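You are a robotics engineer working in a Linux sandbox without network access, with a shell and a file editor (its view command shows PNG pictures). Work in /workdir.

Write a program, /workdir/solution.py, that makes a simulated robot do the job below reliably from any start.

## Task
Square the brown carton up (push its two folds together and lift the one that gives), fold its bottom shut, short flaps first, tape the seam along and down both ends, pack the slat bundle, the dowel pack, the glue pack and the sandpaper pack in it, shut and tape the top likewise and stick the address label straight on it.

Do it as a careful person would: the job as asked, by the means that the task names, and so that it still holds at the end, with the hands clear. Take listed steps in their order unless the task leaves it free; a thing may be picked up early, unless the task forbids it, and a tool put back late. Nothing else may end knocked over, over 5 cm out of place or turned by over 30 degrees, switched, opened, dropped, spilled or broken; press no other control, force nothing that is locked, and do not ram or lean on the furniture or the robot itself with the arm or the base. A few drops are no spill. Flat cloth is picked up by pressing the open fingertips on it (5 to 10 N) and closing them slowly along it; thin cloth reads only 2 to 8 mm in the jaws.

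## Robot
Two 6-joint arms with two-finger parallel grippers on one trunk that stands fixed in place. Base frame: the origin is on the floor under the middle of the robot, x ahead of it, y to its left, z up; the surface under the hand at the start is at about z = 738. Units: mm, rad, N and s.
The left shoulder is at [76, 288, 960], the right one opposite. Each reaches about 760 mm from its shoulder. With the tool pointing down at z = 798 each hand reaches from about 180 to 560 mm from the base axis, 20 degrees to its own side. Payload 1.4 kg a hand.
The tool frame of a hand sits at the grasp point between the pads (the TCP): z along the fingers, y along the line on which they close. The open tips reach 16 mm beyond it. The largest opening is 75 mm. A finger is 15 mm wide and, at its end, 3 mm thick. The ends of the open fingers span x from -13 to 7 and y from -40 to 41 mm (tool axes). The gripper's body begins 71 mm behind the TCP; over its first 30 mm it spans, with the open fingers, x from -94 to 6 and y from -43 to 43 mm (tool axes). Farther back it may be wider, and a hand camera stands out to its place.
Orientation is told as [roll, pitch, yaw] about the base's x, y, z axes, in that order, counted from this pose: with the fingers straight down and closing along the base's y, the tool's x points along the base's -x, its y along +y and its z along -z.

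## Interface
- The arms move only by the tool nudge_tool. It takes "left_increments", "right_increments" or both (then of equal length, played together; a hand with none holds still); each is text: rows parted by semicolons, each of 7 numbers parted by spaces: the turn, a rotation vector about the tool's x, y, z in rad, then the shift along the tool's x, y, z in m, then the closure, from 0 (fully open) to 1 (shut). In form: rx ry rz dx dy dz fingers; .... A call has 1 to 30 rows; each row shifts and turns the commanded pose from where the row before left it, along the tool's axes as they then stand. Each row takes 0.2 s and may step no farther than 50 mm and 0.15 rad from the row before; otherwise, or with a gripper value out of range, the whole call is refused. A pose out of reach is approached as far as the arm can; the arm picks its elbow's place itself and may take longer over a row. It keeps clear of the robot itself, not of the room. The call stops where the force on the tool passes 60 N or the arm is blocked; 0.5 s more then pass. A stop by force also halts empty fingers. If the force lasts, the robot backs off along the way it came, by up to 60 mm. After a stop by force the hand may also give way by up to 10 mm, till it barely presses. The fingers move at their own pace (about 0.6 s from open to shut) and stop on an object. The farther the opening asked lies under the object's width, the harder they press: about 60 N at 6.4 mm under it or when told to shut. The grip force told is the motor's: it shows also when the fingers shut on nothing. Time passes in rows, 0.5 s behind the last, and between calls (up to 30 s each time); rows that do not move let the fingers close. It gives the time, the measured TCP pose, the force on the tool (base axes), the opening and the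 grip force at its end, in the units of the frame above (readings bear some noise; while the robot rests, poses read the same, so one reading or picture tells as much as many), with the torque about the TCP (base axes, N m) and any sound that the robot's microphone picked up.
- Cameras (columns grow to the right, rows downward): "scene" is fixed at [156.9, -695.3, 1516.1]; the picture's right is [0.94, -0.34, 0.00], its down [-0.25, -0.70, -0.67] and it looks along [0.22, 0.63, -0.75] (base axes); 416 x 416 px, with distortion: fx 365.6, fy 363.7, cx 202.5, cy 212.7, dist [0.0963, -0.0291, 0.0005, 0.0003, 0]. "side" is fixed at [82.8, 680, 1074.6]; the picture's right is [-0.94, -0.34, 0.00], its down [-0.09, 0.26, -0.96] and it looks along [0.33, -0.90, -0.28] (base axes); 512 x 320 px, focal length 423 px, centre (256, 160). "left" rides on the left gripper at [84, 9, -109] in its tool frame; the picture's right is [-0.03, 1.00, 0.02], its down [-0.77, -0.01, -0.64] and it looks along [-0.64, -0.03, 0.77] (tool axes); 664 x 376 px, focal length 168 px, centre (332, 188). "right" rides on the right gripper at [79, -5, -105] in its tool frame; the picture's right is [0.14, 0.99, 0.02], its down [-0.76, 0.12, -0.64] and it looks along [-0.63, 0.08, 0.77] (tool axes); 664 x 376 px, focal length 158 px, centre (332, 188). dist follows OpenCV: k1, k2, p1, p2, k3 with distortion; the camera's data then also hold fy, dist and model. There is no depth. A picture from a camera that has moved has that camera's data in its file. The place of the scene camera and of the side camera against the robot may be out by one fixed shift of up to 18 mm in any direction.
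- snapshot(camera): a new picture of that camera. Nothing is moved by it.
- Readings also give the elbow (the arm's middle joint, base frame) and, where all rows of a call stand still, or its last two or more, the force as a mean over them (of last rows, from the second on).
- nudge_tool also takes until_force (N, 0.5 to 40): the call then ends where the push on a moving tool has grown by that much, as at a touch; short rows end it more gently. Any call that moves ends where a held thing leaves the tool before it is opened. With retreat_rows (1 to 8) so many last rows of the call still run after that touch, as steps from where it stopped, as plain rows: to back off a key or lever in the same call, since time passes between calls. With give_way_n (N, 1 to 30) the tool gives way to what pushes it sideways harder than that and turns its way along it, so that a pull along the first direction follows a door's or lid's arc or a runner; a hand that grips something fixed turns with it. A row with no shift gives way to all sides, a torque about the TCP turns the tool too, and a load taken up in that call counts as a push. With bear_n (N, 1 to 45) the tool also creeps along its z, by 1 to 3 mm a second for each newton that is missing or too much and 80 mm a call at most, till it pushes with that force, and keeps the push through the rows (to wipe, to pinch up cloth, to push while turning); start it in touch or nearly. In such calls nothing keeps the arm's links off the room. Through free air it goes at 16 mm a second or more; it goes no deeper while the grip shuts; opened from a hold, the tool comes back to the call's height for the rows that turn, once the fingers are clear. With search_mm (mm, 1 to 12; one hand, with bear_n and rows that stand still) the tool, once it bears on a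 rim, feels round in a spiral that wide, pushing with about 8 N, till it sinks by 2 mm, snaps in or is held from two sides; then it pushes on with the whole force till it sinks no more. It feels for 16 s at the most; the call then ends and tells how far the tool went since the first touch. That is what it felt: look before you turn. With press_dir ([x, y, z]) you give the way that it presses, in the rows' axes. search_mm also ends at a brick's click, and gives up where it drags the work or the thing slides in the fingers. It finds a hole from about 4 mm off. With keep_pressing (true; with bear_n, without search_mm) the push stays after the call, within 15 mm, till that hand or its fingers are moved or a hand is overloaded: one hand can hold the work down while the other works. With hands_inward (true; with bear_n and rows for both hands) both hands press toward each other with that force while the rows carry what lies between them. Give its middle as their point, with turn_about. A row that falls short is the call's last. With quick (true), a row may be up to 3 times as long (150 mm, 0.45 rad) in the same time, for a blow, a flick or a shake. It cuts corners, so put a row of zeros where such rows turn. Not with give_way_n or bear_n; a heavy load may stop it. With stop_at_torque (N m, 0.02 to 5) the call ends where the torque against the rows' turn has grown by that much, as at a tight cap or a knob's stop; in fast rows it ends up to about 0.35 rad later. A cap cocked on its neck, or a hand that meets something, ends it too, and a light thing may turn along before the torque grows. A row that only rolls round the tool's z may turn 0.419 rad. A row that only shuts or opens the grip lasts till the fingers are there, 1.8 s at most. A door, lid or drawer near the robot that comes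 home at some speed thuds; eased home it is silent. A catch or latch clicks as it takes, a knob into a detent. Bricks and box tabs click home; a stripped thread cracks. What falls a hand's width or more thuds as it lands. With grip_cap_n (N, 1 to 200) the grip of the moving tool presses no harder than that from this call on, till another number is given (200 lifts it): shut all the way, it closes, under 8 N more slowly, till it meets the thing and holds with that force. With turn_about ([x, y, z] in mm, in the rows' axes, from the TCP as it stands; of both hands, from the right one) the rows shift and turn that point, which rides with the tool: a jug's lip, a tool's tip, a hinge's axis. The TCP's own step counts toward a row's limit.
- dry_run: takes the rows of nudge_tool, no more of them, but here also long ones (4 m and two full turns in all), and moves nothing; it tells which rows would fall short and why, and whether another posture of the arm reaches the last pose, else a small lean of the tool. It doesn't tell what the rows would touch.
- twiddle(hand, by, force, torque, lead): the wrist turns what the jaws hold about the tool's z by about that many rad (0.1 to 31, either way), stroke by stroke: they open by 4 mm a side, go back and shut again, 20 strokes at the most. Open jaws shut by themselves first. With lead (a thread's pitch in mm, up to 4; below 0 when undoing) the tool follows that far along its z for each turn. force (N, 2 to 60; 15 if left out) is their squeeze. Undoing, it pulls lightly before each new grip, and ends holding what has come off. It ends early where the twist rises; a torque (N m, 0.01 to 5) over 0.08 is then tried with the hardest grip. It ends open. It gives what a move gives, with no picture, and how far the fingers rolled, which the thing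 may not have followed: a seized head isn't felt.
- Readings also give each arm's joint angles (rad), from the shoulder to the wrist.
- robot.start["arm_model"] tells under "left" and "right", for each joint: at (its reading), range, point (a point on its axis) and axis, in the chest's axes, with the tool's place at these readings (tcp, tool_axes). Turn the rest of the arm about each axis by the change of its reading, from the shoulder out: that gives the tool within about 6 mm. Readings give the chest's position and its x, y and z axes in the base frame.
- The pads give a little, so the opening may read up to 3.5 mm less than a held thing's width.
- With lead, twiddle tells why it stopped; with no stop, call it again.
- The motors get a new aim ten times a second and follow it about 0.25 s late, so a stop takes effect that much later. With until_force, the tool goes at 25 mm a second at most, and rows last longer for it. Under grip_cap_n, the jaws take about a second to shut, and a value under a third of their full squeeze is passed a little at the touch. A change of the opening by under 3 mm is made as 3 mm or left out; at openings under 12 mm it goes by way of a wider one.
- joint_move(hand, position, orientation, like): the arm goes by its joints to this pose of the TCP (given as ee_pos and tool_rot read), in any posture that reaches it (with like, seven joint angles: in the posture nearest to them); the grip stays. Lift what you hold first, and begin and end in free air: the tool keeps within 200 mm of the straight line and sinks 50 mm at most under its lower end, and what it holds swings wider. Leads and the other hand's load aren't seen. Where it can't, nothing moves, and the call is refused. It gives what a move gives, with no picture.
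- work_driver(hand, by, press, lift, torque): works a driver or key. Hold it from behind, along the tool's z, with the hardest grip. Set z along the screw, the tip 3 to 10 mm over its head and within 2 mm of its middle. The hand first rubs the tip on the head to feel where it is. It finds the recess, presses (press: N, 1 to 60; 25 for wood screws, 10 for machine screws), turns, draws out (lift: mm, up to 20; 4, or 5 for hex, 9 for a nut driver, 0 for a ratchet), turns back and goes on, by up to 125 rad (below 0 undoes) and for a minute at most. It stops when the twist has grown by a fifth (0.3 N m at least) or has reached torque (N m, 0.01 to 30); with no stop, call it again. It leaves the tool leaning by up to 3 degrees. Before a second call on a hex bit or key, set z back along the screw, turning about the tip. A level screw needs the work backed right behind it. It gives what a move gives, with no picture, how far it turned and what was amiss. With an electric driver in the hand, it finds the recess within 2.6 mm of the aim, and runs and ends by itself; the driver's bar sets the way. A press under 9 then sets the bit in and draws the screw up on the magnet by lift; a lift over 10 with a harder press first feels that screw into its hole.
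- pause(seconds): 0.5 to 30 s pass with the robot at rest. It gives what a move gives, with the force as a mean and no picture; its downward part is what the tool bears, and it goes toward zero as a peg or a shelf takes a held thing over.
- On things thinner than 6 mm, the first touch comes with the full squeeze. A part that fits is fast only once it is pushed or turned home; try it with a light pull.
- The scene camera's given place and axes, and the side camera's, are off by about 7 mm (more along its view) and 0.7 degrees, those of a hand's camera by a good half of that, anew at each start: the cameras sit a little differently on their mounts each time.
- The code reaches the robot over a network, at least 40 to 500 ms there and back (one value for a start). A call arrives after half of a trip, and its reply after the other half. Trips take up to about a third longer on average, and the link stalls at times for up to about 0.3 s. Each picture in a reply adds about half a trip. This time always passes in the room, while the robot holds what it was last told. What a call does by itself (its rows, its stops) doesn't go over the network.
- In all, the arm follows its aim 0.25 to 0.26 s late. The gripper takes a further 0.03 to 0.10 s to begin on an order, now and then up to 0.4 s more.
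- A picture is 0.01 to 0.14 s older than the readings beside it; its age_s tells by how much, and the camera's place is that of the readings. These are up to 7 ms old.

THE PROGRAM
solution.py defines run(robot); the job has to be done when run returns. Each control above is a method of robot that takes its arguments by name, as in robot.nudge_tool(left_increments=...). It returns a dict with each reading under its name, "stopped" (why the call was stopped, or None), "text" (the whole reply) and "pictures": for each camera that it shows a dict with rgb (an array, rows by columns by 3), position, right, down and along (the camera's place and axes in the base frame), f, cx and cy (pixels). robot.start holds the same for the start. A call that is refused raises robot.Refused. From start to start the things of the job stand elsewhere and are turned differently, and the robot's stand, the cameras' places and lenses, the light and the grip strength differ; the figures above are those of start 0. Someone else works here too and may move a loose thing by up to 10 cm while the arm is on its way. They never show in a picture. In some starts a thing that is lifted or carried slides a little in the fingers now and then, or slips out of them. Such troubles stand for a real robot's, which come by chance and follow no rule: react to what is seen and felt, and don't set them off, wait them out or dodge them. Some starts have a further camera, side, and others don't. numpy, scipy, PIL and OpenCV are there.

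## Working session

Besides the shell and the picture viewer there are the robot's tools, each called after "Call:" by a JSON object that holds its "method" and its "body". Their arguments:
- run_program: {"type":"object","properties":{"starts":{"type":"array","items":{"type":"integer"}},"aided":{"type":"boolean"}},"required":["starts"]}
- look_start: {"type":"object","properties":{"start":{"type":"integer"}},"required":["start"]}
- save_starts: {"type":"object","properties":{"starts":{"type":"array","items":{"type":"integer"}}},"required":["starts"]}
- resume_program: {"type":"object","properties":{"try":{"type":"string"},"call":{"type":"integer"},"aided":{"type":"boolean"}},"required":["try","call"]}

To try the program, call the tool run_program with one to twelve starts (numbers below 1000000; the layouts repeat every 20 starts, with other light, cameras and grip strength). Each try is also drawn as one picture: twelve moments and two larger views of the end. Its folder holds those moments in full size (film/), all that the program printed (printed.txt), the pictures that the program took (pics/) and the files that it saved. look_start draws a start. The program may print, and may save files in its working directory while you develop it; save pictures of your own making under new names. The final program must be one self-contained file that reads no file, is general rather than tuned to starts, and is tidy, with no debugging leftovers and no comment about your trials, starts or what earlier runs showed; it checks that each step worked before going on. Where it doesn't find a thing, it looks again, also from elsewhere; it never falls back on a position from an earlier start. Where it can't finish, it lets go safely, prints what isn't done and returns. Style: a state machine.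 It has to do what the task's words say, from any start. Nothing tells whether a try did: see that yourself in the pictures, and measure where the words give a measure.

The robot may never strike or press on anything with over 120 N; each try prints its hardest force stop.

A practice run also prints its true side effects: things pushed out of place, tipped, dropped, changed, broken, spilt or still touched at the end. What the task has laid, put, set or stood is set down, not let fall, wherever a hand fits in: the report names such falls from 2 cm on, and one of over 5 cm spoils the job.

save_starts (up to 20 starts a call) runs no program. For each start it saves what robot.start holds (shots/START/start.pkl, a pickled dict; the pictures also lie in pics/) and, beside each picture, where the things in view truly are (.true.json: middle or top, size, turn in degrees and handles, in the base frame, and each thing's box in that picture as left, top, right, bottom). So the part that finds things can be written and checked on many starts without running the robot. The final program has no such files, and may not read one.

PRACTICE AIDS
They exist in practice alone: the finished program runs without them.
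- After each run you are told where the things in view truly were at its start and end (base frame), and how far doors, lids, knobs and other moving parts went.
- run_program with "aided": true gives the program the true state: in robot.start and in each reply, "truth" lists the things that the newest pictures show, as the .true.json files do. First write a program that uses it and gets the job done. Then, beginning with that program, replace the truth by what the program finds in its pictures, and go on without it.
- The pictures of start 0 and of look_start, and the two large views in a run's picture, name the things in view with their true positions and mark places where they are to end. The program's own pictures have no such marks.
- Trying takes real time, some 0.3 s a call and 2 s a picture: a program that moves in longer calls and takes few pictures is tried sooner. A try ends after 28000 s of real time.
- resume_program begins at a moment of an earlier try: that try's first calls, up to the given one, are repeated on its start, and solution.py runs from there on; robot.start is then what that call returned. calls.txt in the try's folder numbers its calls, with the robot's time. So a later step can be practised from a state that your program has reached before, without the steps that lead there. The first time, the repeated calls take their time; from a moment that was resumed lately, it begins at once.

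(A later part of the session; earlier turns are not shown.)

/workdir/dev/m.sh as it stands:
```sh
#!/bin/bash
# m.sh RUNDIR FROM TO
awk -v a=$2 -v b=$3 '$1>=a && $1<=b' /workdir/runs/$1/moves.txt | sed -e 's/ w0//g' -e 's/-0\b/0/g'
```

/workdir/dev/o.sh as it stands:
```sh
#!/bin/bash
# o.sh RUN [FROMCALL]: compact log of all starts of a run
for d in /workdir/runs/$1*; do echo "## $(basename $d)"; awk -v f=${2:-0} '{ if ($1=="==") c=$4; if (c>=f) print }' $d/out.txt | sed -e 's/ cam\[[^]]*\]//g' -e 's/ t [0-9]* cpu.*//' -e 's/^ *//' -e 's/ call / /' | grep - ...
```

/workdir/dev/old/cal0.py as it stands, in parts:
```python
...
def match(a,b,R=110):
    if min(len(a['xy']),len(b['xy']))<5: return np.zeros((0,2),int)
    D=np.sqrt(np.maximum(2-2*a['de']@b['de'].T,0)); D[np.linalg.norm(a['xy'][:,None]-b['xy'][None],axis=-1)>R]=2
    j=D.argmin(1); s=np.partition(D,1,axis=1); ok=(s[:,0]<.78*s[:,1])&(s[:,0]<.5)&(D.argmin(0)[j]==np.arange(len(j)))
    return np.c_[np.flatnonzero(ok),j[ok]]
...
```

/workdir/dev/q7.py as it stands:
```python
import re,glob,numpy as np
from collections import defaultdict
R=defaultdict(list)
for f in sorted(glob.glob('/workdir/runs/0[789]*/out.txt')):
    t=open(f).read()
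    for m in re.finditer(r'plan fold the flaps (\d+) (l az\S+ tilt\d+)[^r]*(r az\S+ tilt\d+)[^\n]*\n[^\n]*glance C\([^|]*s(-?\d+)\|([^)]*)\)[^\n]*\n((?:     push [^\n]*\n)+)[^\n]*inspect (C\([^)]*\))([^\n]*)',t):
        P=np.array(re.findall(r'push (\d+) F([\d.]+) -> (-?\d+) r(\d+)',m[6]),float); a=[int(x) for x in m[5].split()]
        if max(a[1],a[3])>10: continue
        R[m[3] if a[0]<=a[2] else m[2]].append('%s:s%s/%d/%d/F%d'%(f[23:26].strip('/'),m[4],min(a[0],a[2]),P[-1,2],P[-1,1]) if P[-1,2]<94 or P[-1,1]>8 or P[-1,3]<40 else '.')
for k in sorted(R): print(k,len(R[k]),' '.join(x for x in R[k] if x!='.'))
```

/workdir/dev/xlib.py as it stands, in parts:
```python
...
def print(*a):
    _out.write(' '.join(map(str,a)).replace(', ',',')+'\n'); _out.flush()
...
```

```bash
cd /workdir/dev; tail -32 ../runs/095_start201/out.txt | cut -c1-200; tail -30 ../runs/095_start201/moves.txt | cut -c1-150; sed -n 1,200p kin.py
```

```text
TROUBLE 971 withdraw the left arm met something on its way 36 go>travel
     peek 972 axis 180 C(400 -7 y-67 p0 s-0|90 90 90 90)  [369 434 274] [369 -177 246]
== recover call 972 t 1828 cpu 179
   980 inspect C(396 -10 y-67 p0 s-0|90 90 90 90) q0.63
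== withdraw call 980 t 1838 cpu 180
TROUBLE 981 withdraw the left arm met something on its way 36 go>travel
     peek 982 axis 180 C(400 -7 y-67 p0 s-0|90 90 90 90)  [370 432 272] [429 -213 212]
== recover call 982 t 1842 cpu 180
   988 inspect C(396 -10 y-67 p0 s-0|90 90 90 90) q0.62
== withdraw call 988 t 1849 cpu 181
TROUBLE 989 withdraw the left arm met something on its way 36 go>travel
     peek 990 axis 180 C(400 -7 y-67 p0 s-0|90 90 90 90)  [369 432 271] [429 -211 207]
== recover call 990 t 1853 cpu 181
   996 inspect C(396 -11 y-67 p0 s-0|90 90 90 90) q0.62
== withdraw call 996 t 1861 cpu 182
TROUBLE 997 withdraw the left arm met something on its way 36 go>travel
     peek 998 axis 180 C(400 -7 y-67 p0 s-0|90 90 90 90)  [366 433 273] [430 -212 206]
== recover call 998 t 1864 cpu 182
   1004 inspect C(396 -11 y-67 p0 s-0|90 90 90 90) q0.63
== withdraw call 1004 t 1872 cpu 184
TROUBLE 1005 withdraw the left arm met something on its way 36 go>travel
     peek 1006 axis 180 C(400 -7 y-67 p0 s-0|90 90 90 90)  [368 434 272] [429 -212 206]
== recover call 1006 t 1875 cpu 184
   1012 inspect C(396 -10 y-67 p0 s-0|90 90 90 90) q0.63
== withdraw call 1012 t 1883 cpu 185
TROUBLE 1013 withdraw the left arm met something on its way 36 go>travel
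     peek 1014 axis 180 C(400 -7 y-67 p0 s-0|90 90 90 90)  [369 433 270] [430 -211 205]
== recover call 1014 t 1886 cpu 185
   1020 inspect C(397 -10 y-67 p0 s-0|90 90 90 90) q0.63
== withdraw call 1020 t 1894 cpu 186
== give_up call 1020 t 1894 cpu 186
DONE
977 l [316 193 183] e[-1 -2 -7] F[0 -0 0] w0
979 r [429 -213 212] e[0 -0 5] F[0 0 0] w37
981 l [370 432 272] e[2 3 -34] F[-2 0 -1] w0
983 l [351 431 295] e[1 8 -34] F[-0 1 -2] w0
984 r [424 -245 262] e[-1 1 1] F[-2 0 -2] w37
985 l [316 195 183] e[-2 -0 -8] F[0 0 -1] w0
987 r [429 -212 206] e[-1 1 -1] F[-1 -1 -0] w37
989 l [369 432 271] e[1 4 -35] F[-1 0 -2] w0
991 l [349 432 295] e[-1 9 -32] F[0 -0 -1] w0
992 r [424 -243 257] e[-0 1 0] F[-0 -0 0] w37
993 l [318 196 183] e[0 1 -7] F[1 0 1] w0
995 r [430 -212 206] e[-0 0 -1] F[1 -0 0] w37
997 l [366 433 273] e[-2 5 -34] F[-2 0 -2] w0
999 l [348 433 294] e[0 9 -35] F[-1 -1 -1] w0
1000 r [424 -245 256] e[-1 0 -0] F[-1 0 -1] w37
1001 l [318 193 184] e[0 -2 -7] F[1 1 0] w0
1003 r [429 -212 206] e[-0 0 -0] F[2 -1 1] w37
1005 l [368 434 272] e[-0 5 -34] F[-0 -0 -0] w0
1007 l [350 434 295] e[1 10 -33] F[-0 -1 -2] w0
1008 r [423 -243 257] e[-2 2 1] F[-2 2 -1] w37
1009 l [319 193 182] e[1 -2 -8] F[1 0 -0] w0
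1011 r [430 -210 205] e[0 2 -2] F[0 -0 0] w37
1013 l [369 433 270] e[1 5 -36] F[-0 0 -1] w0
1015 l [349 432 291] e[-0 8 -35] F[-0 -0 -0] w0
1016 r [425 -241 255] e[-1 3 1] F[-1 0 -1] w37
1017 l [319 195 184] e[1 -1 -6] F[1 1 0] w0
1019 r [431 -211 205] e[1 1 -1] F[2 -1 0] w37
1021 l [314 221 227] e[-1 1 -12] F[-1 -1 -0] w0
1022 r [425 -242 256] e[-2 2 1] F[-1 -0 -1] w37
1023 l [367 433 272] e[-2 5 -35] F[1 1 1] w0
"""Squares a flat carton up, shuts and tapes its bottom, packs it, shuts and tapes its top, and labels it.

The program is a state machine (class Job). Its states, in the order of the job:

    survey, choose_places, clear_space, lay_out     find the things and make room
    square, stand_up                                open the carton and stand it with its bottom up
    fold_short, fold_long                           fold the flaps of the end in work
    ready_gun, tape, check_tape, turn_round         tape the seam and down the wall, from each end
    tip_over, stand_up, pack                        turn the carton over and pack it; its top is then folded and taped likewise
    return_gun                                      put the tape gun back
    take_label, lay_label, pin_label,
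    press_label, check_label, withdraw              stick the label on and take the hands clear

A step that hasn't worked leads to recover, and after too many setbacks to give_up. Units are mm, rad, N and s, in the base frame.
"""
import contextlib
import copy
import itertools
import math
import re
from collections import Counter
from typing import NamedTuple

import cv2
import numpy as np
from scipy.spatial.distance import cdist
from scipy.spatial.transform import Rotation

# ---------------------------------------------------------------- geometry
HANDS = ("left", "right")
OTHER = {"left": "right", "right": "left"}
SIDE = {"left": 1.0, "right": -1.0}
DOWN = np.diag([-1.0, 1.0, -1.0])
EX, EY, EZ = np.eye(3)
rad = math.radians


def vec(*values):
    return np.array(values, float)


def unit(v):
    v = np.asarray(v, float)
    return v / np.linalg.norm(v)


def turn(axis, angle):
    """Rotation matrix about an axis."""
    return cv2.Rodrigues(unit(axis) * float(angle))[0]


def from_rotvec(v):
    return cv2.Rodrigues(np.asarray(v, float))[0]


def to_rotvec(R):
    return Rotation.from_matrix(R).as_rotvec()


def frame(p, R=np.eye(3)):
    """4 x 4 poses from positions and rotations."""
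    p, R = np.asarray(p, float), np.asarray(R, float)
    T = np.zeros(np.broadcast_shapes(p.shape[:-1], R.shape[:-2]) + (4, 4))
    T[..., :3, :3], T[..., :3, 3], T[..., 3, 3] = R, p, 1
    return T


def about(axis, angles):
    """Poses that are turned about the axis number 0, 1 or 2."""
    angles = np.asarray(angles, float)
    T = frame(np.zeros(angles.shape + (3,)))
    i, j = (axis + 1) % 3, (axis + 2) % 3
    T[..., i, i] = T[..., j, j] = np.cos(angles)
    T[..., j, i], T[..., i, j] = np.sin(angles), -np.sin(angles)
    return T


def placed(x, y, z, yaw=0.0):
    return frame(np.stack(np.broadcast_arrays(x, y, z), -1)) @ about(2, yaw)


def yaw_of(T):
    return np.arctan2(T[..., 1, 0], T[..., 0, 0])


def inverse(T):
    return np.linalg.inv(T)


def apply(T, points):
    return np.asarray(points, float) @ T[:3, :3].T + T[:3, 3]


def shifted(T, by):
    return frame(by) @ T


def blend(A, B, s):
    """The pose a share s of the way from A to B."""
    return frame(A[:3, 3] + s * (B[:3, 3] - A[:3, 3]),
                 A[:3, :3] @ from_rotvec(s * to_rotvec(A[:3, :3].T @ B[:3, :3])))


def aim(fingers, camera):
    """Tool axes with the fingers along one direction and the camera's side toward another."""
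    z = unit(fingers)
    x = unit(np.asarray(camera, float) - z * (z @ np.asarray(camera, float)))
    return np.column_stack([x, np.cross(z, x), z])


def apart(A, B):
    """How far two poses differ, in mm; a turn counts as it shows 120 mm from its axis."""
    return np.linalg.norm(A[:3, 3] - B[:3, 3]) + 120 * np.linalg.norm(to_rotvec(A[:3, :3].T @ B[:3, :3]))


def wrap(angle, period=2 * math.pi):
    return (angle + period / 2) % period - period / 2


# ---------------------------------------------------------------- arm kinematics
UPPER_ARM, FOREARM, FOREARM_BEND, WRIST_LINK = 264.0, 252.24, 0.2402, 73.9
WRIST_IN_TOOL = vec(-44.0, 0.0, -166.4)
JOINT_LOW = vec(-2.583, -1.536, 0.035, -1.536, 0.035, -2.059)
JOINT_HIGH = vec(3.019, 2.059, 3.054, 1.536, 3.107, 2.059)
MIRROR = np.diag([1.0, -1.0, 1.0, 1.0])


def arm_points(hand, q):
    """Shoulder, elbow and the two wrist joints."""
    out = vec(math.cos(q[0]), -SIDE[hand] * math.sin(q[0]), 0)
    points = [vec(60, 300 * SIDE[hand], 960) + 20 * out]
    for length, lean in ((UPPER_ARM, q[1]), (FOREARM, q[1] + q[2] - FOREARM_BEND), (WRIST_LINK, q[1] + q[2] + q[3])):
        points.append(points[-1] + length * (math.sin(lean) * out + math.cos(lean) * EZ))
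    return np.array(points)


def tool_pose(hand, q):
    R = turn(EZ, q[0]) @ turn(EY, q[1] + q[2] + q[3]) @ turn(EX, q[4] - math.pi / 2) @ turn(EZ, q[5])
    T = frame(arm_points("right", q)[3] - R @ WRIST_IN_TOOL, R)
    return MIRROR @ T @ MIRROR if hand == "left" else T


def joints_for(hand, T):
    """Joint angles for tool poses, and the room (rad) left to the nearest limit; below 0 is out of reach."""
    T = MIRROR @ T @ MIRROR if hand == "left" else np.asarray(T)
    w = T[..., :3, :3] @ WRIST_IN_TOOL + T[..., :3, 3] - (60, -300, 960)
    q1 = np.arctan2(w[..., 1], w[..., 0])
    c, s = np.cos(q1)[..., None], np.sin(q1)[..., None]
    out, across = c * T[..., 0, :3] + s * T[..., 1, :3], c * T[..., 1, :3] - s * T[..., 0, :3]
    lean = np.arctan2(out[..., 2], T[..., 2, 2]) % (2 * math.pi)
    q5 = np.arccos(np.clip(across[..., 2], -1, 1))
    q6 = np.arctan2(across[..., 0], across[..., 1])
    r = np.hypot(w[..., 0], w[..., 1]) - 20 - WRIST_LINK * np.sin(lean)
    z = w[..., 2] - WRIST_LINK * np.cos(lean)
    cos_bend = (r * r + z * z - UPPER_ARM ** 2 - FOREARM ** 2) / (2 * UPPER_ARM * FOREARM)
    bend = np.arccos(np.clip(cos_bend, -1, 1))
    q2 = np.arctan2(r, z) - np.arctan2(FOREARM * np.sin(bend), UPPER_ARM + FOREARM * np.cos(bend))
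    q3 = bend + FOREARM_BEND
    q = np.stack([q1, q2, q3, lean - q2 - q3, q5, q6], -1)
    return q, np.minimum(2.0 * (0.99 - cos_bend), np.minimum(q - JOINT_LOW, JOINT_HIGH - q).min(-1))


JOINT_STIFFNESS = vec(80, 80, 80, 10, 10, 10)       # N m / rad


def jacobian(hand, q, point):
    """How a point of the tool (m) and the tool's turn (rad) follow the joints."""
    T = tool_pose(hand, q)
    J = np.zeros((6, 6))
    for j in range(6):
        Tj = tool_pose(hand, q + 1e-5 * np.eye(6)[j])
        W = (Tj[:3, :3] @ T[:3, :3].T) / 1e-5
        J[:, j] = [*((apply(Tj, point) - apply(T, point)) / 1e-2), W[2, 1], W[0, 2], W[1, 0]]
    return J


def within_limits(hand, q):
    """A posture that the arm can take. Where a joint is at its end, the first three keep the tool in its place."""
    clipped = lambda q: np.clip(q, JOINT_LOW + (0, 0, 0.3, 0.02, 0, 0.02), JOINT_HIGH - 0.02)
    miss, J = (tool_pose(hand, q) - tool_pose(hand, clipped(q)))[:3, 3] / 1000, jacobian(hand, q, (0, 0, 0))[:3, :3]
    return clipped(q + np.r_[np.linalg.solve(J.T @ J + 1e-3 * np.eye(3), J.T @ miss), 0, 0, 0])


def leaning(hand, T, force, point=(0, 0, 0), torque=(0, 0, 0)):
    """The command with which the soft arm stands at T while it exerts a force at a point of the tool."""
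    q = joints_for(hand, T)[0]
    return tool_pose(hand, q + jacobian(hand, q, point).T @ np.r_[force, torque] / JOINT_STIFFNESS)
```

```bash
cd /workdir/dev; ./m.sh ../runs/095_start218 302 314 | cut -c1-150; python3 q7.py | cut -c1-220 | head -30; cat carton.py | head -90
```

```text
303 l [341 79 238] e[1 2 5] F[1 0 0] | r [430 -125 168] e[0 -2 -1] F[1 -1 -1]
304 l [345 66 227] e[2 5 7] F[-2 2 1] | r [430 -125 168] e[3 -10 -2] F[1 -2 0]
305 l [347 61 221] e[6 4 19] F[-3 4 7] | r [430 -125 168] e[4 -11 -2] F[0 -1 0]
306 l [349 59 218] e[14 -1 35] F[-5 7 12] | r [430 -125 168] e[5 -12 -2] F[1 -2 -1]
307 l [350 57 215] e[25 -8 50] F[-3 6 13] | r [430 -125 168] e[6 -13 -2] F[0 -1 1]
308 l [351 57 212] e[37 -17 63] F[-4 6 17] | r [431 -125 168] e[6 -13 -2] F[1 -2 1]
309 l [351 57 211] e[42 -21 71] F[-4 7 18] | r [431 -125 168] e[5 -11 -2] F[2 0 0]
310 l [351 57 211] e[43 -22 73] F[-6 7 19] | r [431 -125 168] e[5 -11 -2] F[2 -1 0]
311 l [352 57 210] e[43 -22 72] F[-5 6 18] | r [431 -125 168] e[5 -11 -2] F[1 -1 0]
312 l [352 57 210] e[43 -23 73] F[-4 8 17] | r [431 -125 168] e[5 -11 -2] F[1 -1 2]
314 l [338 85 241] e[1 2 -2] F[1 0 -1] | r [439 -151 171] e[-2 0 2] F[-1 0 0]
l az-115 tilt50 1 162:s-2/24/108/F8
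l az-26 tilt30 40 50:s6/21/126/F8 54:s7/23/69/F12 77:s7/24/100/F8 78:s-2/24/103/F8 94:s-1/26/106/F8 113:s4/19/97/F8 133:s-2/24/119/F9 142:s-1/24/110/F8 140:s-1/24/108/F8 150:s-2/23/107/F8
l az-51 tilt30 28 160:s4/24/127/F8 171:s3/23/137/F8 189:s3/17/108/F12 193:s3/23/122/F10 214:s4/22/140/F8
l az-65 tilt50 32 95:s9/22/109/F11 117:s3/24/99/F8 118:s4/24/100/F8 119:s7/24/97/F8 131:s6/24/100/F8 147:s12/16/89/F12 147:s4/16/97/F6 147:s10/16/91/F12 147:s7/17/97/F5 150:s9/19/144/F10 154:s4/24/101/F8 156:s7/24/127/F1
l az-77 tilt30 3 147:s13/15/65/F12
l az-98 tilt50 1 154:s4/25/71/F12
l az0 tilt30 1 113:s3/21/113/F8
r az36 tilt20 1 
r az51 tilt30 3 
r az57 tilt40 1 
r az58 tilt60 16 52:s5/25/148/F10 86:s11/24/119/F12 112:s8/24/98/F8 133:s5/24/109/F12 139:s7/23/101/F8 142:s5/25/122/F10
r az64 tilt70 1 
r az65 tilt50 15 82:s2/24/127/F12 117:s2/24/79/F12 118:s4/18/65/F12 147:s5/20/65/F12 194:s4/25/136/F8 195:s4/24/129/F8
r az72 tilt20 31 80:s-2/26/108/F8 160:s-2/25/108/F8 167:s-2/24/102/F8 184:s-1/25/106/F8 188:s-2/24/105/F8 190:s-2/26/104/F8 198:s-1/24/106/F9 199:s-2/24/105/F8 209:s-3/25/108/F8
r az76 tilt40 14 52:s-4/19/121/F9 118:s2/41/133/F12
r az77 tilt30 35 87:s-2/24/104/F8 119:s-2/25/106/F9 137:s-1/24/109/F8 142:s-1/25/110/F8 146:s-2/24/105/F9 148:s-2/24/108/F8 209:s2/24/132/F12
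r az82 tilt50 32 47:s-2/23/119/F8 147:s16/37/50/F12 156:s12/23/58/F12
r az95 tilt40 36 113:s-2/22/106/F8 161:s-2/23/109/F8 166:s-2/25/114/F8 192:s-2/24/108/F8 197:s-2/24/115/F8


# ---------------------------------------------------------------- the carton
SQUARE = math.pi / 2
REACH_OF_WALL, HINGE_HEIGHT, FLAP, TOP = (122.0, 87.0), (46.5, 50.5), 86.0, 52.5


class Carton(NamedTuple):
    """Its x runs along the seam and its z toward the end in work. That end points up, or sideways at a square pitch.

    The sides are numbered round z from +x, so 0 and 2 bear the short flaps. A flap's angle grows as it is folded in."""
    x: float
    y: float
    floor: float
    yaw: float
    pitch: float = 0.0
    shear: float = 0.0
    flap0: float = 0.0
    flap1: float = 0.0
    flap2: float = 0.0
    flap3: float = 0.0
    other_flaps: float = 0.0

    def angle(self, side):
        return self[6 + side]

    def is_shut(self):
        return min(self.flap1, self.flap3) > rad(80)

    def folded(self, sides, angle):
        return self._replace(**{f"flap{side}": angle for side in sides})

    def moved(self, place):
        return self._replace(x=place[..., 0, 3], y=place[..., 1, 3], yaw=yaw_of(place))

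    def place(self):
        return placed(self.x, self.y, self.floor, self.yaw)

    def lowest_edge(self):
        """How far the edge that it is tipped over lies beside its middle and under it."""
        aside, under = REACH_OF_WALL[1] * np.cos(self.shear) + 2, TOP + (FLAP - 2) * np.cos(self.other_flaps)
        return under * np.sin(self.pitch) - aside * np.cos(self.pitch), aside * np.sin(self.pitch) + under * np.cos(self.pitch)

    def foot(self):
        return placed(0, self.lowest_edge()[0], 0)

    def off_the_trunk(self):
        (trunk, half), rim = TRUNK[0], apply(self.pose(), [(x, -89, z) for x in (-124, 124) for z in range(-50, 141, 10)])
        front, _, top = trunk[:3, 3] + half + 14
        return self._replace(x=self.x + np.minimum(front - rim[:, 0], 2 * (top - rim[:, 2]) + 20).max(initial=0))

    def pose(self):
        return placed(self.x, self.y, self.floor + self.lowest_edge()[1], self.yaw) @ about(0, self.pitch)

    def hinge(self, side, angle=0.0):
        """The pose of a flap at this angle: x out of its outer face, z from the middle of the hinge to its edge."""
        reach, height = REACH_OF_WALL[side % 2], HINGE_HEIGHT[side % 2]
        wall = (placed(reach * np.sin(self.shear), reach * np.cos(self.shear), height, SQUARE) if side % 2
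                else placed(reach, 0, height, -self.shear))
        return self.pose() @ about(2, math.pi * (side // 2)) @ wall @ about(1, -angle)

    def boxes(self, without=(), berth=0.0):
        """Its walls and flaps but those of some sides, with a berth round the long flaps."""
        boxes = []
        for side in range(4):
            hinge, width, height = self.hinge(side), REACH_OF_WALL[1 - side % 2], HINGE_HEIGHT[side % 2]
            flap = vec(2, width - 4, FLAP / 2)
            boxes += [(hinge @ placed(0, 0, -height), vec(2, width, height)),
                      (hinge @ placed(0, 0, -2 * height) @ about(1, self.other_flaps) @ placed(0, 0, -FLAP / 2), flap)]
            if side not in without:
                boxes.append((hinge @ about(1, -self.angle(side)) @ placed(0, 0, FLAP / 2), flap + berth * (side % 2)))
        return boxes

    def leeway(self, reach):
        """How far each of its values may be off, if its place may be off by reach mm."""
        shear = 0.02 if self.other_flaps else min(reach / 90, 0.4) if self.pitch else 0.06
        flaps = 0.0 if self.is_shut() else 0.03 if self.shear > rad(30) else 0.14
        return vec(reach, reach, 1.5, reach / 200, 0, shear, *[flaps] * 4, 0)

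    def fit(self, views, reach, tries):
        """The carton near this one that fits the views best, and how well. With tries, its place and flaps are searched for."""
        rng, shape = np.random.default_rng(0), CARTON_SHAPE

        def best(rows, lead):
            """The first row, which is the expected one, unless the views speak for another by more than its lead."""
            return Carton(*rows[np.argmax(shape.evidence(rows, views, 3.0)[0] + lead * np.eye(len(rows))[0])])._replace(floor=self.floor)

        starts = self + self.leeway(reach) * rng.normal(size=(tries, len(self))) * (np.arange(len(self)) < 6)
        if self.pitch and not self.other_flaps:
            starts[::2, 5] = np.radians(rng.uniform(0, 88, len(starts[::2])))
```

```bash
cd /workdir/dev; grep -n ">>\|TROUBLE" ../runs/095_start201/out.txt | head -12 | cut -c1-200; python3 - <<'E'
import re
rows=[]
for l in open('/workdir/runs/095_start201/moves.txt'):
    m=re.match(r'(\d+) l \[([^\]]*)\] e\[([^\]]*)\] F\[([^\]]*)\]',l)
    if m and '|' not in l:
        e=[float(x) for x in m[3].split()];F=[float(x) for x in m[4].split()]
        if max(map(abs,e))>9 and max(map(abs,F))<3: rows.append('%s:%s'%(m[1],m[3].replace(' ',',')))
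print(' '.join(rows[:40]))
E
```

```text
123:   >> 384 heard: rip
125:   >> 385 heard: rip
131:   >> 390 heard: rip
133:   >> 391 heard: rip
135:   >> 392 heard: rip
137:   >> 393 heard: rip
140:   >> 396 heard: snap
165:   >> 458 heard: rip
167:   >> 459 heard: rip
173:   >> 464 heard: rip
175:   >> 465 heard: rip
177:   >> 466 heard: rip
55:-6,2,-13 71:-4,2,-10 110:19,-2,4 252:-13,15,-14 517:-12,-49,31 705:1,-6,16 768:0,-0,-11 961:2,-1,11 963:-3,-56,-52 964:-26,-10,-44 965:-1,40,-65 971:1,6,-32 975:1,9,-34 981:2,3,-34 983:1,8,-34 989:1,4,-35 991:-1,9,-32 997:-2,5,-34 999:0,9,-35 1005:-0,5,-34 1007:1,10,-33 1013:1,5,-36 1015:-0,8,-35 1021:-1,1,-12 1023:-2,5,-35
```

```bash
cd /workdir/dev; ./m.sh ../runs/095_start201 936 971 | cut -c1-130; ./o.sh ../runs/095_start201 905 | head -30 | cut -c1-170; grep -rh "joints allow" ../runs/0[0-4]*/out.txt | sed 's/[0-9.]\+/N/g' | sort | uniq -c | sort -rn | head -4 | cut -c1-300
```

```text
936 r [721 -153 153] e[-1 -1 2] F[-3 -1 0] w52
938 r [723 -152 153] e[1 0 2] F[2 1 0] w30
939 r [689 -237 74] e[3 -3 1] F[1 0 -1] w30
940 r [716 -232 76] e[0 -2 3] F[-1 0 0] w30
941 r [719 -230 84] e[3 0 12] F[-3 -1 1]
943 r [717 -230 190] e[0 0 -7] F[0 1 0]
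944 r [351 -4 232] e[3 -1 1] F[-1 0 2]
945 l [447 142 179] e[-4 0 -9] F[0 0 -1] w75
947 r [374 -62 124] e[-1 2 4] F[-1 0 0]
949 l [336 84 215] e[5 0 3] F[1 0 -1] w75
951 l [333 84 214] e[2 -1 2] F[0 0 -1]
952 l [338 16 184] e[0 -2 9] F[0 0 0]
953 l [344 -8 109] e[6 -18 24] F[0 0 3]
955 r [374 -63 123] e[0 2 3] F[-2 0 0] w12
956 r [386 -91 123] e[-1 2 3] F[-1 1 0] w12
958 l [338 15 179] e[1 -3 4] F[1 0 0]
959 r [384 -89 179] e[-1 1 -4] F[-1 -1 -1] w12
960 r [356 -232 173] e[1 2 1] F[0 0 0] w12
961 l [359 -30 186] e[2 -1 11] F[-1 1 -1]
962 l [356 -42 112] e[-2 -13 -63] F[0 0 3]
963 l [354 -84 123] e[-3 -56 -52] F[1 -1 1]
964 l [332 -38 131] e[-26 -10 -44] F[0 0 1]
965 l [356 11 110] e[-1 40 -65] F[0 1 2]
966 l [359 -30 181] e[1 -2 6] F[0 -1 0]
967 l [422 106 279] e[5 6 -7] F[1 0 1]
969 r [369 -177 246] e[0 0 -3] F[-1 0 -1] w12
971 l [369 434 274] e[1 6 -32] F[1 0 -1]
## 095_start201
== return_gun 913
917 plan move the tape gun 45 r az0 tilt0
== return_gun 928
== take_label 932
label [31 31 33 33 31 32] fingers [85 0 -53]
937 plan take the label 22 r az7 tilt58
peek 942 axis 180 C(400 -7 y-67 p0 s0|90 90 90 90)  [397 103 182] [719 -230 84] {'centre': [760.0, -226.0, 833.0], 'yaw': -83.0, 'tilt': 0, 'foot_top_z': [823.0, 843.0]}
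== lay_label 943
946 inspect C(397 -10 y-67 p0 s0|90 90 90 90) q0.48
950 lay_label C(396 -12 y-67 p0 s0|90 90 90 90) q0.55
label (-2 4 y0) q0.68 true (6 -1 y0) tilt 8
== pin_label 950
950 plan pin the label 26 l az-72 tilt20 r az113 tilt58
peek 954 axis 180 C(400 -7 y-67 p0 s0|90 90 90 90)  [344 -8 109] [374 -62 124] {'centre': [357.0, -23.0, 866.0], 'yaw': 24.0, 'tilt': 10, 'foot_top_z': [853.0, 880.0]}
peek 957 axis 180 C(400 -7 y-67 p0 s0|90 90 90 90)  [344 -8 109] [386 -91 123] {'centre': [358.0, -26.0, 854.0], 'yaw': 24.0, 'tilt': 4, 'foot_top_z': [853.0, 856.0]}
== press_label 959
960 plan press the label down 36 l az-72 tilt20
== check_label 966
970 check_label C(395 -11 y-67 p0 s-1|90 90 90 90) q0.66
label (-3 3 y1) q0.83 true (0 -2 y1) tilt 0
== withdraw 970
TROUBLE 971 withdraw the left arm met something on its way 36 go>travel
peek 972 axis 180 C(400 -7 y-67 p0 s0|90 90 90 90)  [369 434 274] [369 -177 246]
== recover 972
980 inspect C(396 -10 y-67 p0 s0|90 90 90 90) q0.63
== withdraw 980
TROUBLE 981 withdraw the left arm met something on its way 36 go>travel
peek 982 axis 180 C(400 -7 y-67 p0 s0|90 90 90 90)  [370 432 272] [429 -213 212]
== recover 982
```

```bash
cd /workdir/dev; grep -n -B14 -A3 "TROUBLE.*fold_long" ../runs/095_start201/out.txt | cut -c1-160; grep -h ">>" ../runs/0[89]*/out.txt | grep -v heard | sed 's/[0-9.]\+/N/g' | sort | uniq -c | sort -rn | head -8 | cut -c1-220; grep -rl "joints allow" ../runs/*/*.txt | head -3; grep -rh "joints allow" ../runs/*/*.txt | head -3 | cut -c1-400
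```

```text
273-   714 glance C(373 -16 y-65 p0 s-0|81 4 82 17) q0.70
274-   726 inspect C(370 -26 y-62 p0 s-1|81 16 81 18) q0.72
275-== fold_long call 726 t 1353 cpu 152
276-   726 plan fold the flaps 27 l az-98 tilt50 cam[1 6 -8] r az36 tilt20 cam[6 -8 0]
277-   732 glance C(372 -21 y-61 p0 s0|81 14 81 15) q0.66
278-     push 33 F2.0 -> 19 r62 slid 0
279-     push 36 F4.8 -> 20 r63 slid 0
280-     push 37 F7.9 -> 22 r63 slid 0
281-     push 39 F10.8 -> 23 r63 slid 0
282-     push 40 F12.0 -> 25 r63 slid 0
283-     push 42 F12.0 -> 27 r64 slid 0
284-     push 44 F12.0 -> 30 r63 slid 0
285-     push 47 F12.0 -> 34 r63 slid 0
286-     push 51 F12.0 -> 40 r63 slid 0
287:TROUBLE 744 fold_long the flap hasn't gone down 27 fold_one>push_flap
288-     peek 745 axis 180 C(374 -20 y-61 p0 s-0|85 30 85 17)  [433 12 170] [268 -77 88]
289-== recover call 745 t 1391 cpu 154
290-   751 inspect C(372 -23 y-62 p0 s-1|86 30 86 17) q0.72
     13    >> N left hand out of reach, approached as far as the arm can: row N (row N: the arm would meet the robot's body; short by N mm and N rad)
     10    >> N stopped in row N (right hand): the held thing left the tool; the commanded pose is now the measured one
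     10    >> N stopped in row N (left hand): the held thing left the tool; the commanded pose is now the measured one
      6    >> N right hand out of reach, approached as far as the arm can: row N (row N: the arm would meet the robot's body; short by N mm and N rad)
      5 TROUBLE N clear_space the move ended early: out of reach N <genexpr>>shift_pack>carry_aside>put_down>move>play>play
      4 TROUBLE N clear_space there is no room to push it along N <genexpr>>shift_pack>rake>shove>plan>plan
      4 TROUBLE N clear_space the move ended early: stopped in row N (left hand): the held thing left the tool; the commanded pose is now the measured one N <genexpr>>shift_pack>carry_aside>go>travel>move>play>play
      4 TROUBLE N clear_space the move ended early: out of reach N <genexpr>>shift_pack>carry_aside>go>travel>move>play>play
../runs/002_start0/printed.txt
right joints allow a turn about the tool's z of: [1.92, -2.269]
['stopped', 'text', 'time', 'left_ee_pos', 'left_tool_rot', 'left_force', 'left_mean force', 'left_ft_torque', 'left_gripper_width', 'left_grip_force', 'left_joint angles', 'left_elbow', 'right_ee_pos', 'right_tool_rot', 'right_force', 'right_mean force', 'right_ft_torque', 'right_gripper_width', 'right_grip_force', 'right_joint angles', 'right_elbow', "right joints allow a turn about the tool's z
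```

```bash
cd /workdir/dev; cat > q10.py <<'E'
import re,sys,numpy as np
for d in sys.argv[2:]:
    rows=[]
    for l in open('/workdir/runs/%s/moves.txt'%d):
        m=re.match(r'(\d+) %s \[([^\]]*)\] e\[([^\]]*)\] F\[([^\]]*)\]'%sys.argv[1],l)
        if m and '|' not in l:
            p=[float(x) for x in m[2].split()];e=[float(x) for x in m[3].split()];F=[float(x) for x in m[4].split()]
            if max(map(abs,F))<3 and p[2]>150: rows.append((int(m[1]),*p,*e))
    R=np.array(rows)
    for a in range(0,int(R[-1,0]),80):
        S=R[(R[:,0]>=a)&(R[:,0]<a+80)]
        if len(S)>4: print(a,len(S),'yrange',S[:,2].min(),S[:,2].max(),'med',np.median(S[:,4:],0),'slope %.3f'%np.polyfit(S[:,2],S[:,6],1)[0])
E
python3 q10.py l 095_start201; ./m.sh ../runs/095_start201 727 790 | cut -c1-130;  ./o.sh ../runs/095_start201 751 | head -32 | cut -c1-150
```

```text
160 22 yrange -51.0 282.0 med [ 0.  0. -1.] slope -0.007
240 21 yrange 52.0 184.0 med [-1. -1. -1.] slope 0.001
320 6 yrange 52.0 169.0 med [ 1.  -1.  -1.5] slope -0.025
400 8 yrange 51.0 132.0 med [-1.  -1.5 -0.5] slope 0.002
480 21 yrange -55.0 152.0 med [ 0. -2. -3.] slope -0.010
560 14 yrange -56.0 204.0 med [ 1.5  0.  -4. ] slope 0.015
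640 24 yrange 36.0 204.0 med [ 1.  0. -3.] slope 0.005
720 11 yrange 18.0 149.0 med [ 0. -1.  0.] slope -0.074
800 5 yrange 49.0 103.0 med [ 0. -2.  2.] slope -0.070
880 6 yrange 15.0 142.0 med [ 0.5 -1.5  2.5] slope -0.112
960 23 yrange -30.0 434.0 med [  1.   5. -32.] slope -0.097
727 l [370 106 253] e[2 6 -2] F[0 0 0]
728 l [455 20 169] e[0 -1 3] F[-1 1 0]
729 r [308 -147 163] e[37 -66 74] F[0 0 0]
730 r [273 -80 90] e[2 1 1] F[-1 -2 -1]
733 l [440 14 163] e[2 -1 2] F[2 0 1] | r [293 -64 90] e[2 1 1] F[0 -1 -1]
734 l [436 10 163] e[25 5 11] F[2 2 2] | r [293 -65 89] e[-7 -9 -7] F[-2 -2 1]
735 l [434 9 164] e[43 5 20] F[5 4 3] | r [294 -66 89] e[-16 -18 -14] F[-4 -1 0]
736 l [432 8 163] e[59 4 28] F[8 5 6] | r [294 -66 89] e[-25 -27 -22] F[-3 -3 -2]
737 l [432 7 163] e[77 2 36] F[9 7 6] | r [294 -67 89] e[-33 -34 -30] F[-6 -3 0]
738 l [430 6 162] e[82 0 39] F[10 5 5] | r [294 -67 89] e[-36 -37 -33] F[-7 -3 4]
739 l [428 5 161] e[81 -1 41] F[9 6 8] | r [294 -67 89] e[-35 -36 -32] F[-6 -3 0]
740 l [425 4 159] e[79 -3 42] F[8 4 7] | r [293 -67 89] e[-34 -35 -31] F[-8 -5 0]
741 l [422 2 157] e[76 -7 44] F[8 4 6] | r [293 -67 89] e[-32 -33 -29] F[-6 -2 1]
742 l [417 -2 154] e[72 -11 46] F[6 4 6] | r [294 -67 89] e[-30 -31 -27] F[-6 -2 2]
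744 l [433 12 170] e[0 0 5] F[-1 -1 0] | r [268 -77 88] e[4 3 -1] F[0 1 -1]
746 l [468 49 204] e[1 3 0] F[-1 0 0]
747 r [252 -89 141] e[1 1 -3] F[0 -1 -1]
748 l [445 93 179] e[-1 -3 -4] F[2 -1 0]
750 r [260 -115 144] e[0 0 -3] F[-2 -1 -1]
752 l [470 28 91] e[-3 -4 2] F[-1 0 -1]
753 r [291 -69 167] e[2 1 0] F[0 -1 -1]
756 l [455 18 90] e[3 -4 1] F[2 1 0] | r [306 -60 158] e[-1 0 -2] F[-1 -1 -1]
757 l [454 17 90] e[13 0 0] F[4 1 -2] | r [321 -53 154] e[-7 -4 -5] F[-2 -2 1]
758 l [455 18 89] e[15 1 -1] F[3 1 0] | r [327 -50 150] e[-10 -4 6] F[-7 -5 9]
759 l [455 18 89] e[20 2 -1] F[3 3 0] | r [336 -44 141] e[-3 3 9] F[-3 -3 6]
760 l [455 18 89] e[16 1 0] F[3 2 -1] | r [343 -40 127] e[8 12 20] F[-4 -2 7]
761 l [455 18 90] e[8 -2 1] F[1 1 0] | r [344 -36 111] e[21 24 33] F[-2 -1 8]
762 l [455 18 91] e[6 -3 2] F[-1 0 0] | r [345 -36 112] e[30 31 46] F[-5 -3 16]
763 l [455 18 91] e[6 -3 2] F[0 1 0] | r [345 -37 111] e[38 38 52] F[-5 -3 17]
764 l [455 18 91] e[6 -3 2] F[0 1 -1] | r [344 -36 111] e[46 45 58] F[-6 -3 18]
765 l [455 18 91] e[6 -3 2] F[0 2 1] | r [344 -35 112] e[47 47 60] F[-4 -2 18]
767 l [475 28 91] e[-3 -8 2] F[-2 0 0] | r [316 -55 165] e[5 2 0] F[0 0 -1]
768 l [466 149 197] e[0 0 -11] F[2 0 2]
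770 r [293 -91 169] e[3 2 0] F[0 0 0]
772 r [274 -80 89] e[1 -1 0] F[0 0 -1]
773 l [444 18 172] e[0 1 5] F[-2 1 -1]
776 l [428 7 161] e[3 -3 5] F[1 0 0] | r [290 -63 90] e[1 1 1] F[0 -1 0]
777 l [417 1 154] e[16 -1 11] F[3 1 1] | r [291 -61 90] e[-6 -5 -3] F[0 0 -1]
778 l [411 -3 147] e[23 -4 19] F[4 1 4] | r [291 -62 90] e[-8 -9 -5] F[-2 -1 0]
779 l [406 -6 139] e[26 -9 27] F[5 1 4] | r [291 -62 90] e[-9 -10 -5] F[-3 -2 1]
780 l [402 -8 128] e[26 -15 35] F[4 0 5] | r [291 -62 90] e[-8 -8 -4] F[-2 -1 0]
781 l [386 -11 113] e[8 -24 41] F[0 2 8] | r [291 -61 90] e[-2 -2 -1] F[-1 0 2]
782 l [386 -12 114] e[4 -29 52] F[1 2 11] | r [291 -62 89] e[0 -1 -1] F[-2 0 1]
783 l [385 -12 114] e[5 -34 60] F[0 2 12] | r [291 -62 89] e[0 -1 -1] F[0 1 0]
784 l [385 -12 114] e[6 -34 60] F[0 2 12] | r [291 -62 89] e[0 -1 -1] F[0 1 0]
785 l [385 -12 114] e[6 -34 60] F[0 2 11] | r [291 -62 89] e[0 -1 -1] F[0 1 1]
787 l [430 11 171] e[-1 -2 6] F[-2 0 0] | r [265 -77 89] e[3 2 0] F[0 0 0]
788 l [357 144 168] e[2 -2 -2] F[0 0 0]
790 r [358 -93 205] e[1 0 -4] F[-1 0 -1]
## 095_start201
== stand_up 751
== pack 751
== fold_short 751
== fold_long 751
751 plan fold the flaps 27 l az-98 tilt50 r az57 tilt40
push 34 F2.0 -> 33 r58 slid 0
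push 50 F3.0 -> 40 r58 slid 1
push 57 F5.2 -> 54 r58 slid 1
push 71 F6.4 -> 69 r58 slid 1
push 86 F7.4 -> 85 r57 slid 1
push 92 F8.4 -> 85 r57 slid 1
push 92 F10.2 -> 86 r57 slid 1
push 92 F11.9 -> 86 r57 slid 1
push 92 F12.0 -> 85 r57 slid 1
771 inspect C(373 -23 y-61 p0 s-1|85 29 85 51) q0.94
== fold_long 771
771 plan fold the flaps 27 l az-98 tilt50 r az0 tilt20
push 46 F2.0 -> 39 r62 slid 0
push 56 F3.9 -> 48 r61 slid 0
push 65 F5.9 -> 57 r60 slid 0
push 74 F7.7 -> 69 r59 slid 0
push 86 F9.3 -> 86 r69 slid 0
push 92 F10.1 -> 85 r70 slid 0
push 92 F11.9 -> 85 r70 slid 0
push 92 F12.0 -> 85 r70 slid 0
push 92 F12.0 -> 85 r70 slid 0
791 inspect C(374 -22 y-61 p0 s0|87 52 86 52) q0.55
== fold_long 791
== ready_gun 791
== tape 795
795 plan tape the seam 18 l az-61 tilt36 r az29 tilt80
```

```bash
cd /workdir/dev; grep -l joint_move *.py old/* ../runs/*/solution.py 2>/dev/null | head; cat mk.sh; sed -n 246,313p bench.py; ./o.sh ../runs/095_start214 545 | cut -c1-220 | head -50
```

```text
#!/bin/bash
# mk.sh ["python settings"]  -> development build
cd /workdir/dev; cat kin.py body.py sight.py find.py things.py carton.py arms.py plan.py bench.py job.py hook.py > ../solution.py; [ -f extra.py ] && cat extra.py >> ../solution.py; echo "$1" >> ../solution.py; python3 -m py_compile ../solution.py
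        found = [thing.fit(views, self.floor, *thing.pose[:2, 3], yaw_of(thing.pose), thing.resting(self.floor))]
        if found[0][2] < 0.7 * thing.clarity:
            found.append(thing.search(views, self.table, others, np.linalg.norm(MAP[..., :2] - thing.pose[:2, 3], axis=-1) < reach, yaws))
        if thing in self.lost and thing.name in PACKS:
            toppled = copy.copy(thing)
            toppled.half = thing.half[[0, 2, 1]]
            found += [toppled.fit(views, self.floor, *pose[:2, 3], yaw_of(pose)) for pose, _, fit in found if fit > 0]
        pose, half, fit = max(found, key=lambda f: f[2])
        if thing.name == "tape gun" and thing.home is not None and len(views) > 1 and 0 < fit < 0.75 * thing.clarity:
            propped = thing.fit_propped(views, pose)
            if propped[1] > max(fit + 0.12, 0.6 * thing.clarity):
                pose, fit = propped
        NOTE.append("fit %.2f/%.2f" % (fit, thing.clarity))
        if fit > 0.33 * thing.clarity:
            thing.pose, thing.half = pose, half
        return fit > (0.4 if side_of(thing.pose) == 2 else 0.55) * thing.clarity

    def examine(self, thing):
        """Finds a thing again from close by, or else from farther off."""
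        hand, views = "left" if thing.pose[1, 3] > 0 else "right", []
        for distances, reach in (((200, 330), 160), ((280, 430), 280), ((350, 520), 700), ((230, 380), 160)):
            views = self.views_of(thing.pose[:3, 3], [hand] * 2, distances, views[-2:])
            if self.see_thing(thing, views[-2:], reach):
                return
        raise Trouble(f"the {thing.name} isn't found")

    def check_on(self, thing, hand):
        """Looks at a thing from over it, just before the hand touches it."""
        before = thing.pose
        if not self.see_thing(thing, [self.arms.look(hand)], 130) or apart(before, thing.pose) > NEAR:
            thing.pose = before
            if self.is_new_doubt(before):
                self.examine(thing)
                raise Moved(f"the {thing.name} has moved")

    @staticmethod
    def footprint(carton, margin=0.0):
        lying = carton.pitch > 1
        return carton.place(), vec(124 + 87 * abs(math.sin(carton.shear)), 136 if lying else 89, 0) + margin

    # ------------------------------------------------------------ pushing with the fingertips
    @staticmethod
    def touching(hand, R, point, force=(0, 0, 0), tip=TIP):
        return leaning(hand, frame(point - R @ tip, R), force, tip)

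    @staticmethod
    def shove_options(start, goal, contacts, steepness):
        """For fingertips that push a thing along; a contact is a point of its side and the way out from there."""
        stages = [(start, 22, 50), (start, 18, 0), *[(blend(start, goal, s), 8, 0) for s in (0.25, 0.5, 0.75, 1)], (goal, 22, 50)]
        options = {}
        for h, (point, out) in contacts.items():
            turns = TURNS[(TURNS[:, 2, 2] < -steepness) & ((TURNS[:, :, 2] @ stages[3][0][:3, :3] @ out < 0.45) | (len(contacts) == 1))]
            options[h] = Options(tips_at([apply(T, point + gap * out + up * EZ) for T, gap, up in stages], turns), liking=-10 * turns[:, 2, 2])
        return options, [stage[0] for stage in stages]

    def feel_table(self, poses):
        """Lowers the fingertips to the table; poses gives each hand's pose at a height. Tells the heights at which they touch."""
        heights = {h: -9.0 for h in HANDS}
        for _ in range(2):
            self.arms.move({h: poses(h, heights[h] - 2) for h in HANDS}, step=10, rows=2)
            heights = {h: self.arms.tip(h)[2] - self.floor for h in HANDS}
        if max(heights.values()) > 12:
            raise Trouble("the fingers have come down on something")
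        return heights

    def shove(self, start, goal, contacts, steepness, clamp, scene_at, check):
        """Pushes a thing along with fingertips. With a clamping force they go right down to the table."""
        options, stages = self.shove_options(start, goal, contacts, steepness)
## 095_start214
== recover 547
554 inspect C(373 -2 y-68 p0 s2|90 90 90 90) q0.69
== ready_gun 554
TROUBLE 560 ready_gun cannot reshape array of size 0 into shape (0,newaxis,3) 18 shift_gun>room_round_gun
peek 561 axis 0 C(372 0 y-68 p0 s2|97 90 92 90)  [307 90 316] [554 -334 131]
== recover 561
568 inspect C(372 -2 y-68 p0 s3|90 90 90 90) q0.68
== ready_gun 568
TROUBLE 574 ready_gun there is no room to move the tape gun 0 shift_gun>plan>plan
peek 575 axis 0 C(371 0 y-68 p0 s2|90 90 92 90)  [257 100 340] [407 -332 53]
== recover 575
582 inspect C(373 -1 y-68 p0 s2|90 90 90 90) q0.73
== ready_gun 582
TROUBLE 588 ready_gun cannot reshape array of size 0 into shape (0,newaxis,3) 18 shift_gun>room_round_gun
peek 589 axis 0 C(371 0 y-68 p0 s2|97 90 92 90)  [255 101 343] [573 -268 132]
== recover 589
596 inspect C(372 -2 y-68 p0 s2|90 90 90 90) q0.68
== ready_gun 596
TROUBLE 602 ready_gun cannot reshape array of size 0 into shape (0,newaxis,3) 18 shift_gun>room_round_gun
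peek 603 axis 0 C(371 0 y-68 p0 s2|97 90 92 90)  [257 101 343] [575 -269 132]
== recover 603
610 inspect C(373 -2 y-68 p0 s2|90 90 90 90) q0.68
== ready_gun 610
TROUBLE 616 ready_gun cannot reshape array of size 0 into shape (0,newaxis,3) 18 shift_gun>room_round_gun
peek 617 axis 0 C(371 0 y-68 p0 s2|97 90 92 90)  [256 102 341] [573 -269 131]
== recover 617
624 inspect C(373 -2 y-68 p0 s2|90 90 90 90) q0.68
== ready_gun 624
== give_up 624
DONE
```

```bash
cd /workdir/dev; ./o.sh ../runs/095_start214 505 | cut -c1-200 | head -12; grep "see tape" ../runs/095_start214/out.txt | tail -12 | cut -c1-120; ls ../runs/095_start214/film | tail -3; cat plan.py | sed -n 1,74p
```

```text
## 095_start214
== turn_round 512
== ready_gun 512
== tape 516
516 plan tape the seam 18 l az-69 tilt36 r az21 tilt80
>> 527 heard: thud stopped in row 4 (right hand): the held thing left the tool; the commanded pose is now the measured one
TROUBLE 527 tape the move ended early: stopped in row 4 (right hand): the held thing left the tool; the commanded pose is now the measured one 18 go>travel>move>play>play
== recover 527
534 inspect C(372 0 y-68 p0 s2|90 90 90 90) q0.64
540 see tape  2 True (529 -312 y65) d229 err [-1 1 -1] fit 0.90/0.88
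== ready_gun 540
TROUBLE 546 ready_gun cannot reshape array of size 0 into shape (0,newaxis,3) 18 shift_gun>room_round_gun
   433 see tape  1 True (88 -644 y-79) d5 err [-6 -2 -0] fit 0.71/0.88
   445 see tape  2 True (320 -301 y52) d1 err [-0 2 -0] fit 0.76/0.88
   448 see tape  1 True (320 -303 y51) d4 err [-0 -0 -1] fit 0.83/0.88
   516 see tape  2 True (322 -303 y51) d3 err [-0 2 -0] fit 0.88/0.88
   520 see tape  1 True (322 -305 y51) d3 err [-0 0 -0] fit 0.85/0.88
   540 see tape  2 True (529 -312 y65) d229 err [-1 1 -1] fit 0.90/0.88
   546 see tape  2 True (530 -311 y65) d3 err [-0 2 -1] fit 0.87/0.88
   560 see tape  2 True (530 -314 y66) d4 err [-0 -1 -0] fit 0.93/0.88
   574 see tape  2 True (529 -312 y66) d3 err [-1 1 -0] fit 0.89/0.88
   588 see tape  2 True (529 -313 y66) d1 err [-1 0 -0] fit 0.96/0.88
   602 see tape  2 True (530 -312 y66) d1 err [-0 1 -0] fit 0.97/0.88
   616 see tape  2 True (530 -312 y66) d0 err [-0 1 -0] fit 0.97/0.88
09_1135s.png
10_1194s.png
11_1254s.png


# ---------------------------------------------------------------- choosing how to hold the hands
TURNS = np.array([turn(EZ, heading) @ turn(EY, -rad(tilt)) @ DOWN @ turn(EZ, rad(roll)) for tilt in range(0, 100, 10)
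                  for heading in np.linspace(0, 2 * math.pi, max(1, int(30 * math.sin(rad(tilt)))), endpoint=False)
                  for roll in range(0, 360, 15)])
AMPLE, ENOUGH = 25.0, 8.0               # ratings: hundredths of a rad from the joints' limits, or mm of room


class Options(NamedTuple):
    """Ways for one hand to go through the stages of a move."""
    poses: np.ndarray                   # (ways, stages, 4, 4)
    opening: float = 0.0                # or one for each stage
    carried: np.ndarray = NO_BALLS
    touching: int = 2                   # so many of a finger's balls, from its tip on, may touch table and carton
    liking: np.ndarray = 0.0


def tips_at(points, turns, tip=TIP):
    """Tool poses that put the fingertips at each of the points, with each of the turns."""
    return frame(np.asarray(points, float) - (turns @ tip[..., None]).swapaxes(-1, -2), turns[..., None, :, :])


def rate(hand, options, scenes):
    """How much room each way leaves; scenes holds the boxes that stand about at each stage. Ways close by the robot come last."""
    q, margin = joints_for(hand, options.poses)
    score, own_gap = np.minimum(100 * margin.min(1), AMPLE), np.full(len(q), 100.0)
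    tips = [len(options.carried) + first + k for first in (0, len(FINGER_BALLS)) for k in range(options.touching)]
    for stage, (boxes, opening) in enumerate(zip(scenes, np.broadcast_to(options.opening, len(scenes)))):
        alive = np.flatnonzero(score > 0)
        if len(alive):
            balls = arm_balls(hand, q[alive, stage], opening, options.carried)
            gap = np.minimum(gap_to_boxes(np.delete(balls, tips, 1), boxes, 10.0),
                             gap_to_boxes(balls, [box for box in boxes if isinstance(box, Solid)], 10.0))
            own_gap[alive] = np.minimum(own_gap[alive], gap_to_self(hand, balls))
            score[alive] = np.min([score[alive], own_gap[alive] / 2 + 6, 2 * gap + ENOUGH], 0)
    score += (score >= ENOUGH) * (3 * np.minimum(margin.min(1), 0.6) + options.liking - np.min(options.liking))
    return np.where(own_gap > 17, score, np.minimum(score, ENOUGH + (score - ENOUGH) / 40))


def sweep(hand, options, ways):
    """The arm's balls in these ways: (stages, ways, balls, 4)."""
    return np.array([arm_balls(hand, q, np.max(options.opening), options.carried)
                     for q in joints_for(hand, options.poses[ways])[0].swapaxes(0, 1)])


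def choose(options, scenes):
    """The best way for each of one or two hands that work at once, and the rating of that choice."""
    scores = {h: rate(h, o, scenes) for h, o in options.items()}
    best = min(s.max() for s in scores.values()), {h: s.argmax() for h, s in scores.items()}
    if len(options) == 1 or best[0] < ENOUGH:
        return best
    rng, found = np.random.default_rng(0), []
    ways = {h: np.argsort(-s - 12 * rng.random(len(s)) * (s >= ENOUGH))[:min(150, (s >= ENOUGH).sum())] for h, s in scores.items()}
    balls = {h: sweep(h, options[h], ways[h]) for h in HANDS}
    for attempt in range(4):
        now = {h: rng.integers(len(ways[h])) if attempt else scores[h][ways[h]].argmax() for h in HANDS}
        for h in (HANDS * 2)[attempt % 2:][:3]:
            other = OTHER[h]
            gap = np.min([gap_between(a, b[now[other], None]) for a, b in zip(balls[h], balls[other])], 0) - 10
            own, others = scores[h][ways[h]], scores[other][ways[other][now[other]]]
            least = np.minimum(gap, np.minimum(own, others))
            merit = np.minimum(least, AMPLE) + 0.05 * np.minimum(gap, 50) + 0.2 * (own + others)
            now[h] = merit.argmax()
        found.append((merit.max(), least[now[h]], {h: ways[h][now[h]] for h in HANDS}))
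    return max(found, key=lambda f: f[0])[1:]


def viewpoints(target, distances, count=4000):
    """Tool poses from which the hand's camera sees a target past the fingers."""
    rng = np.random.default_rng(0)
    spread = lambda low, high: np.radians(rng.uniform(low, high, count))
    return (frame(target) @ about(2, spread(0, 360)) @ about(1, spread(115, 160)) @ placed(0, 0, -rng.uniform(*distances, count))
            @ about(2, spread(0, 360)) @ about(0, spread(-24, -14)) @ about(1, spread(-28, 28)) @ inverse(CAMERA))
```

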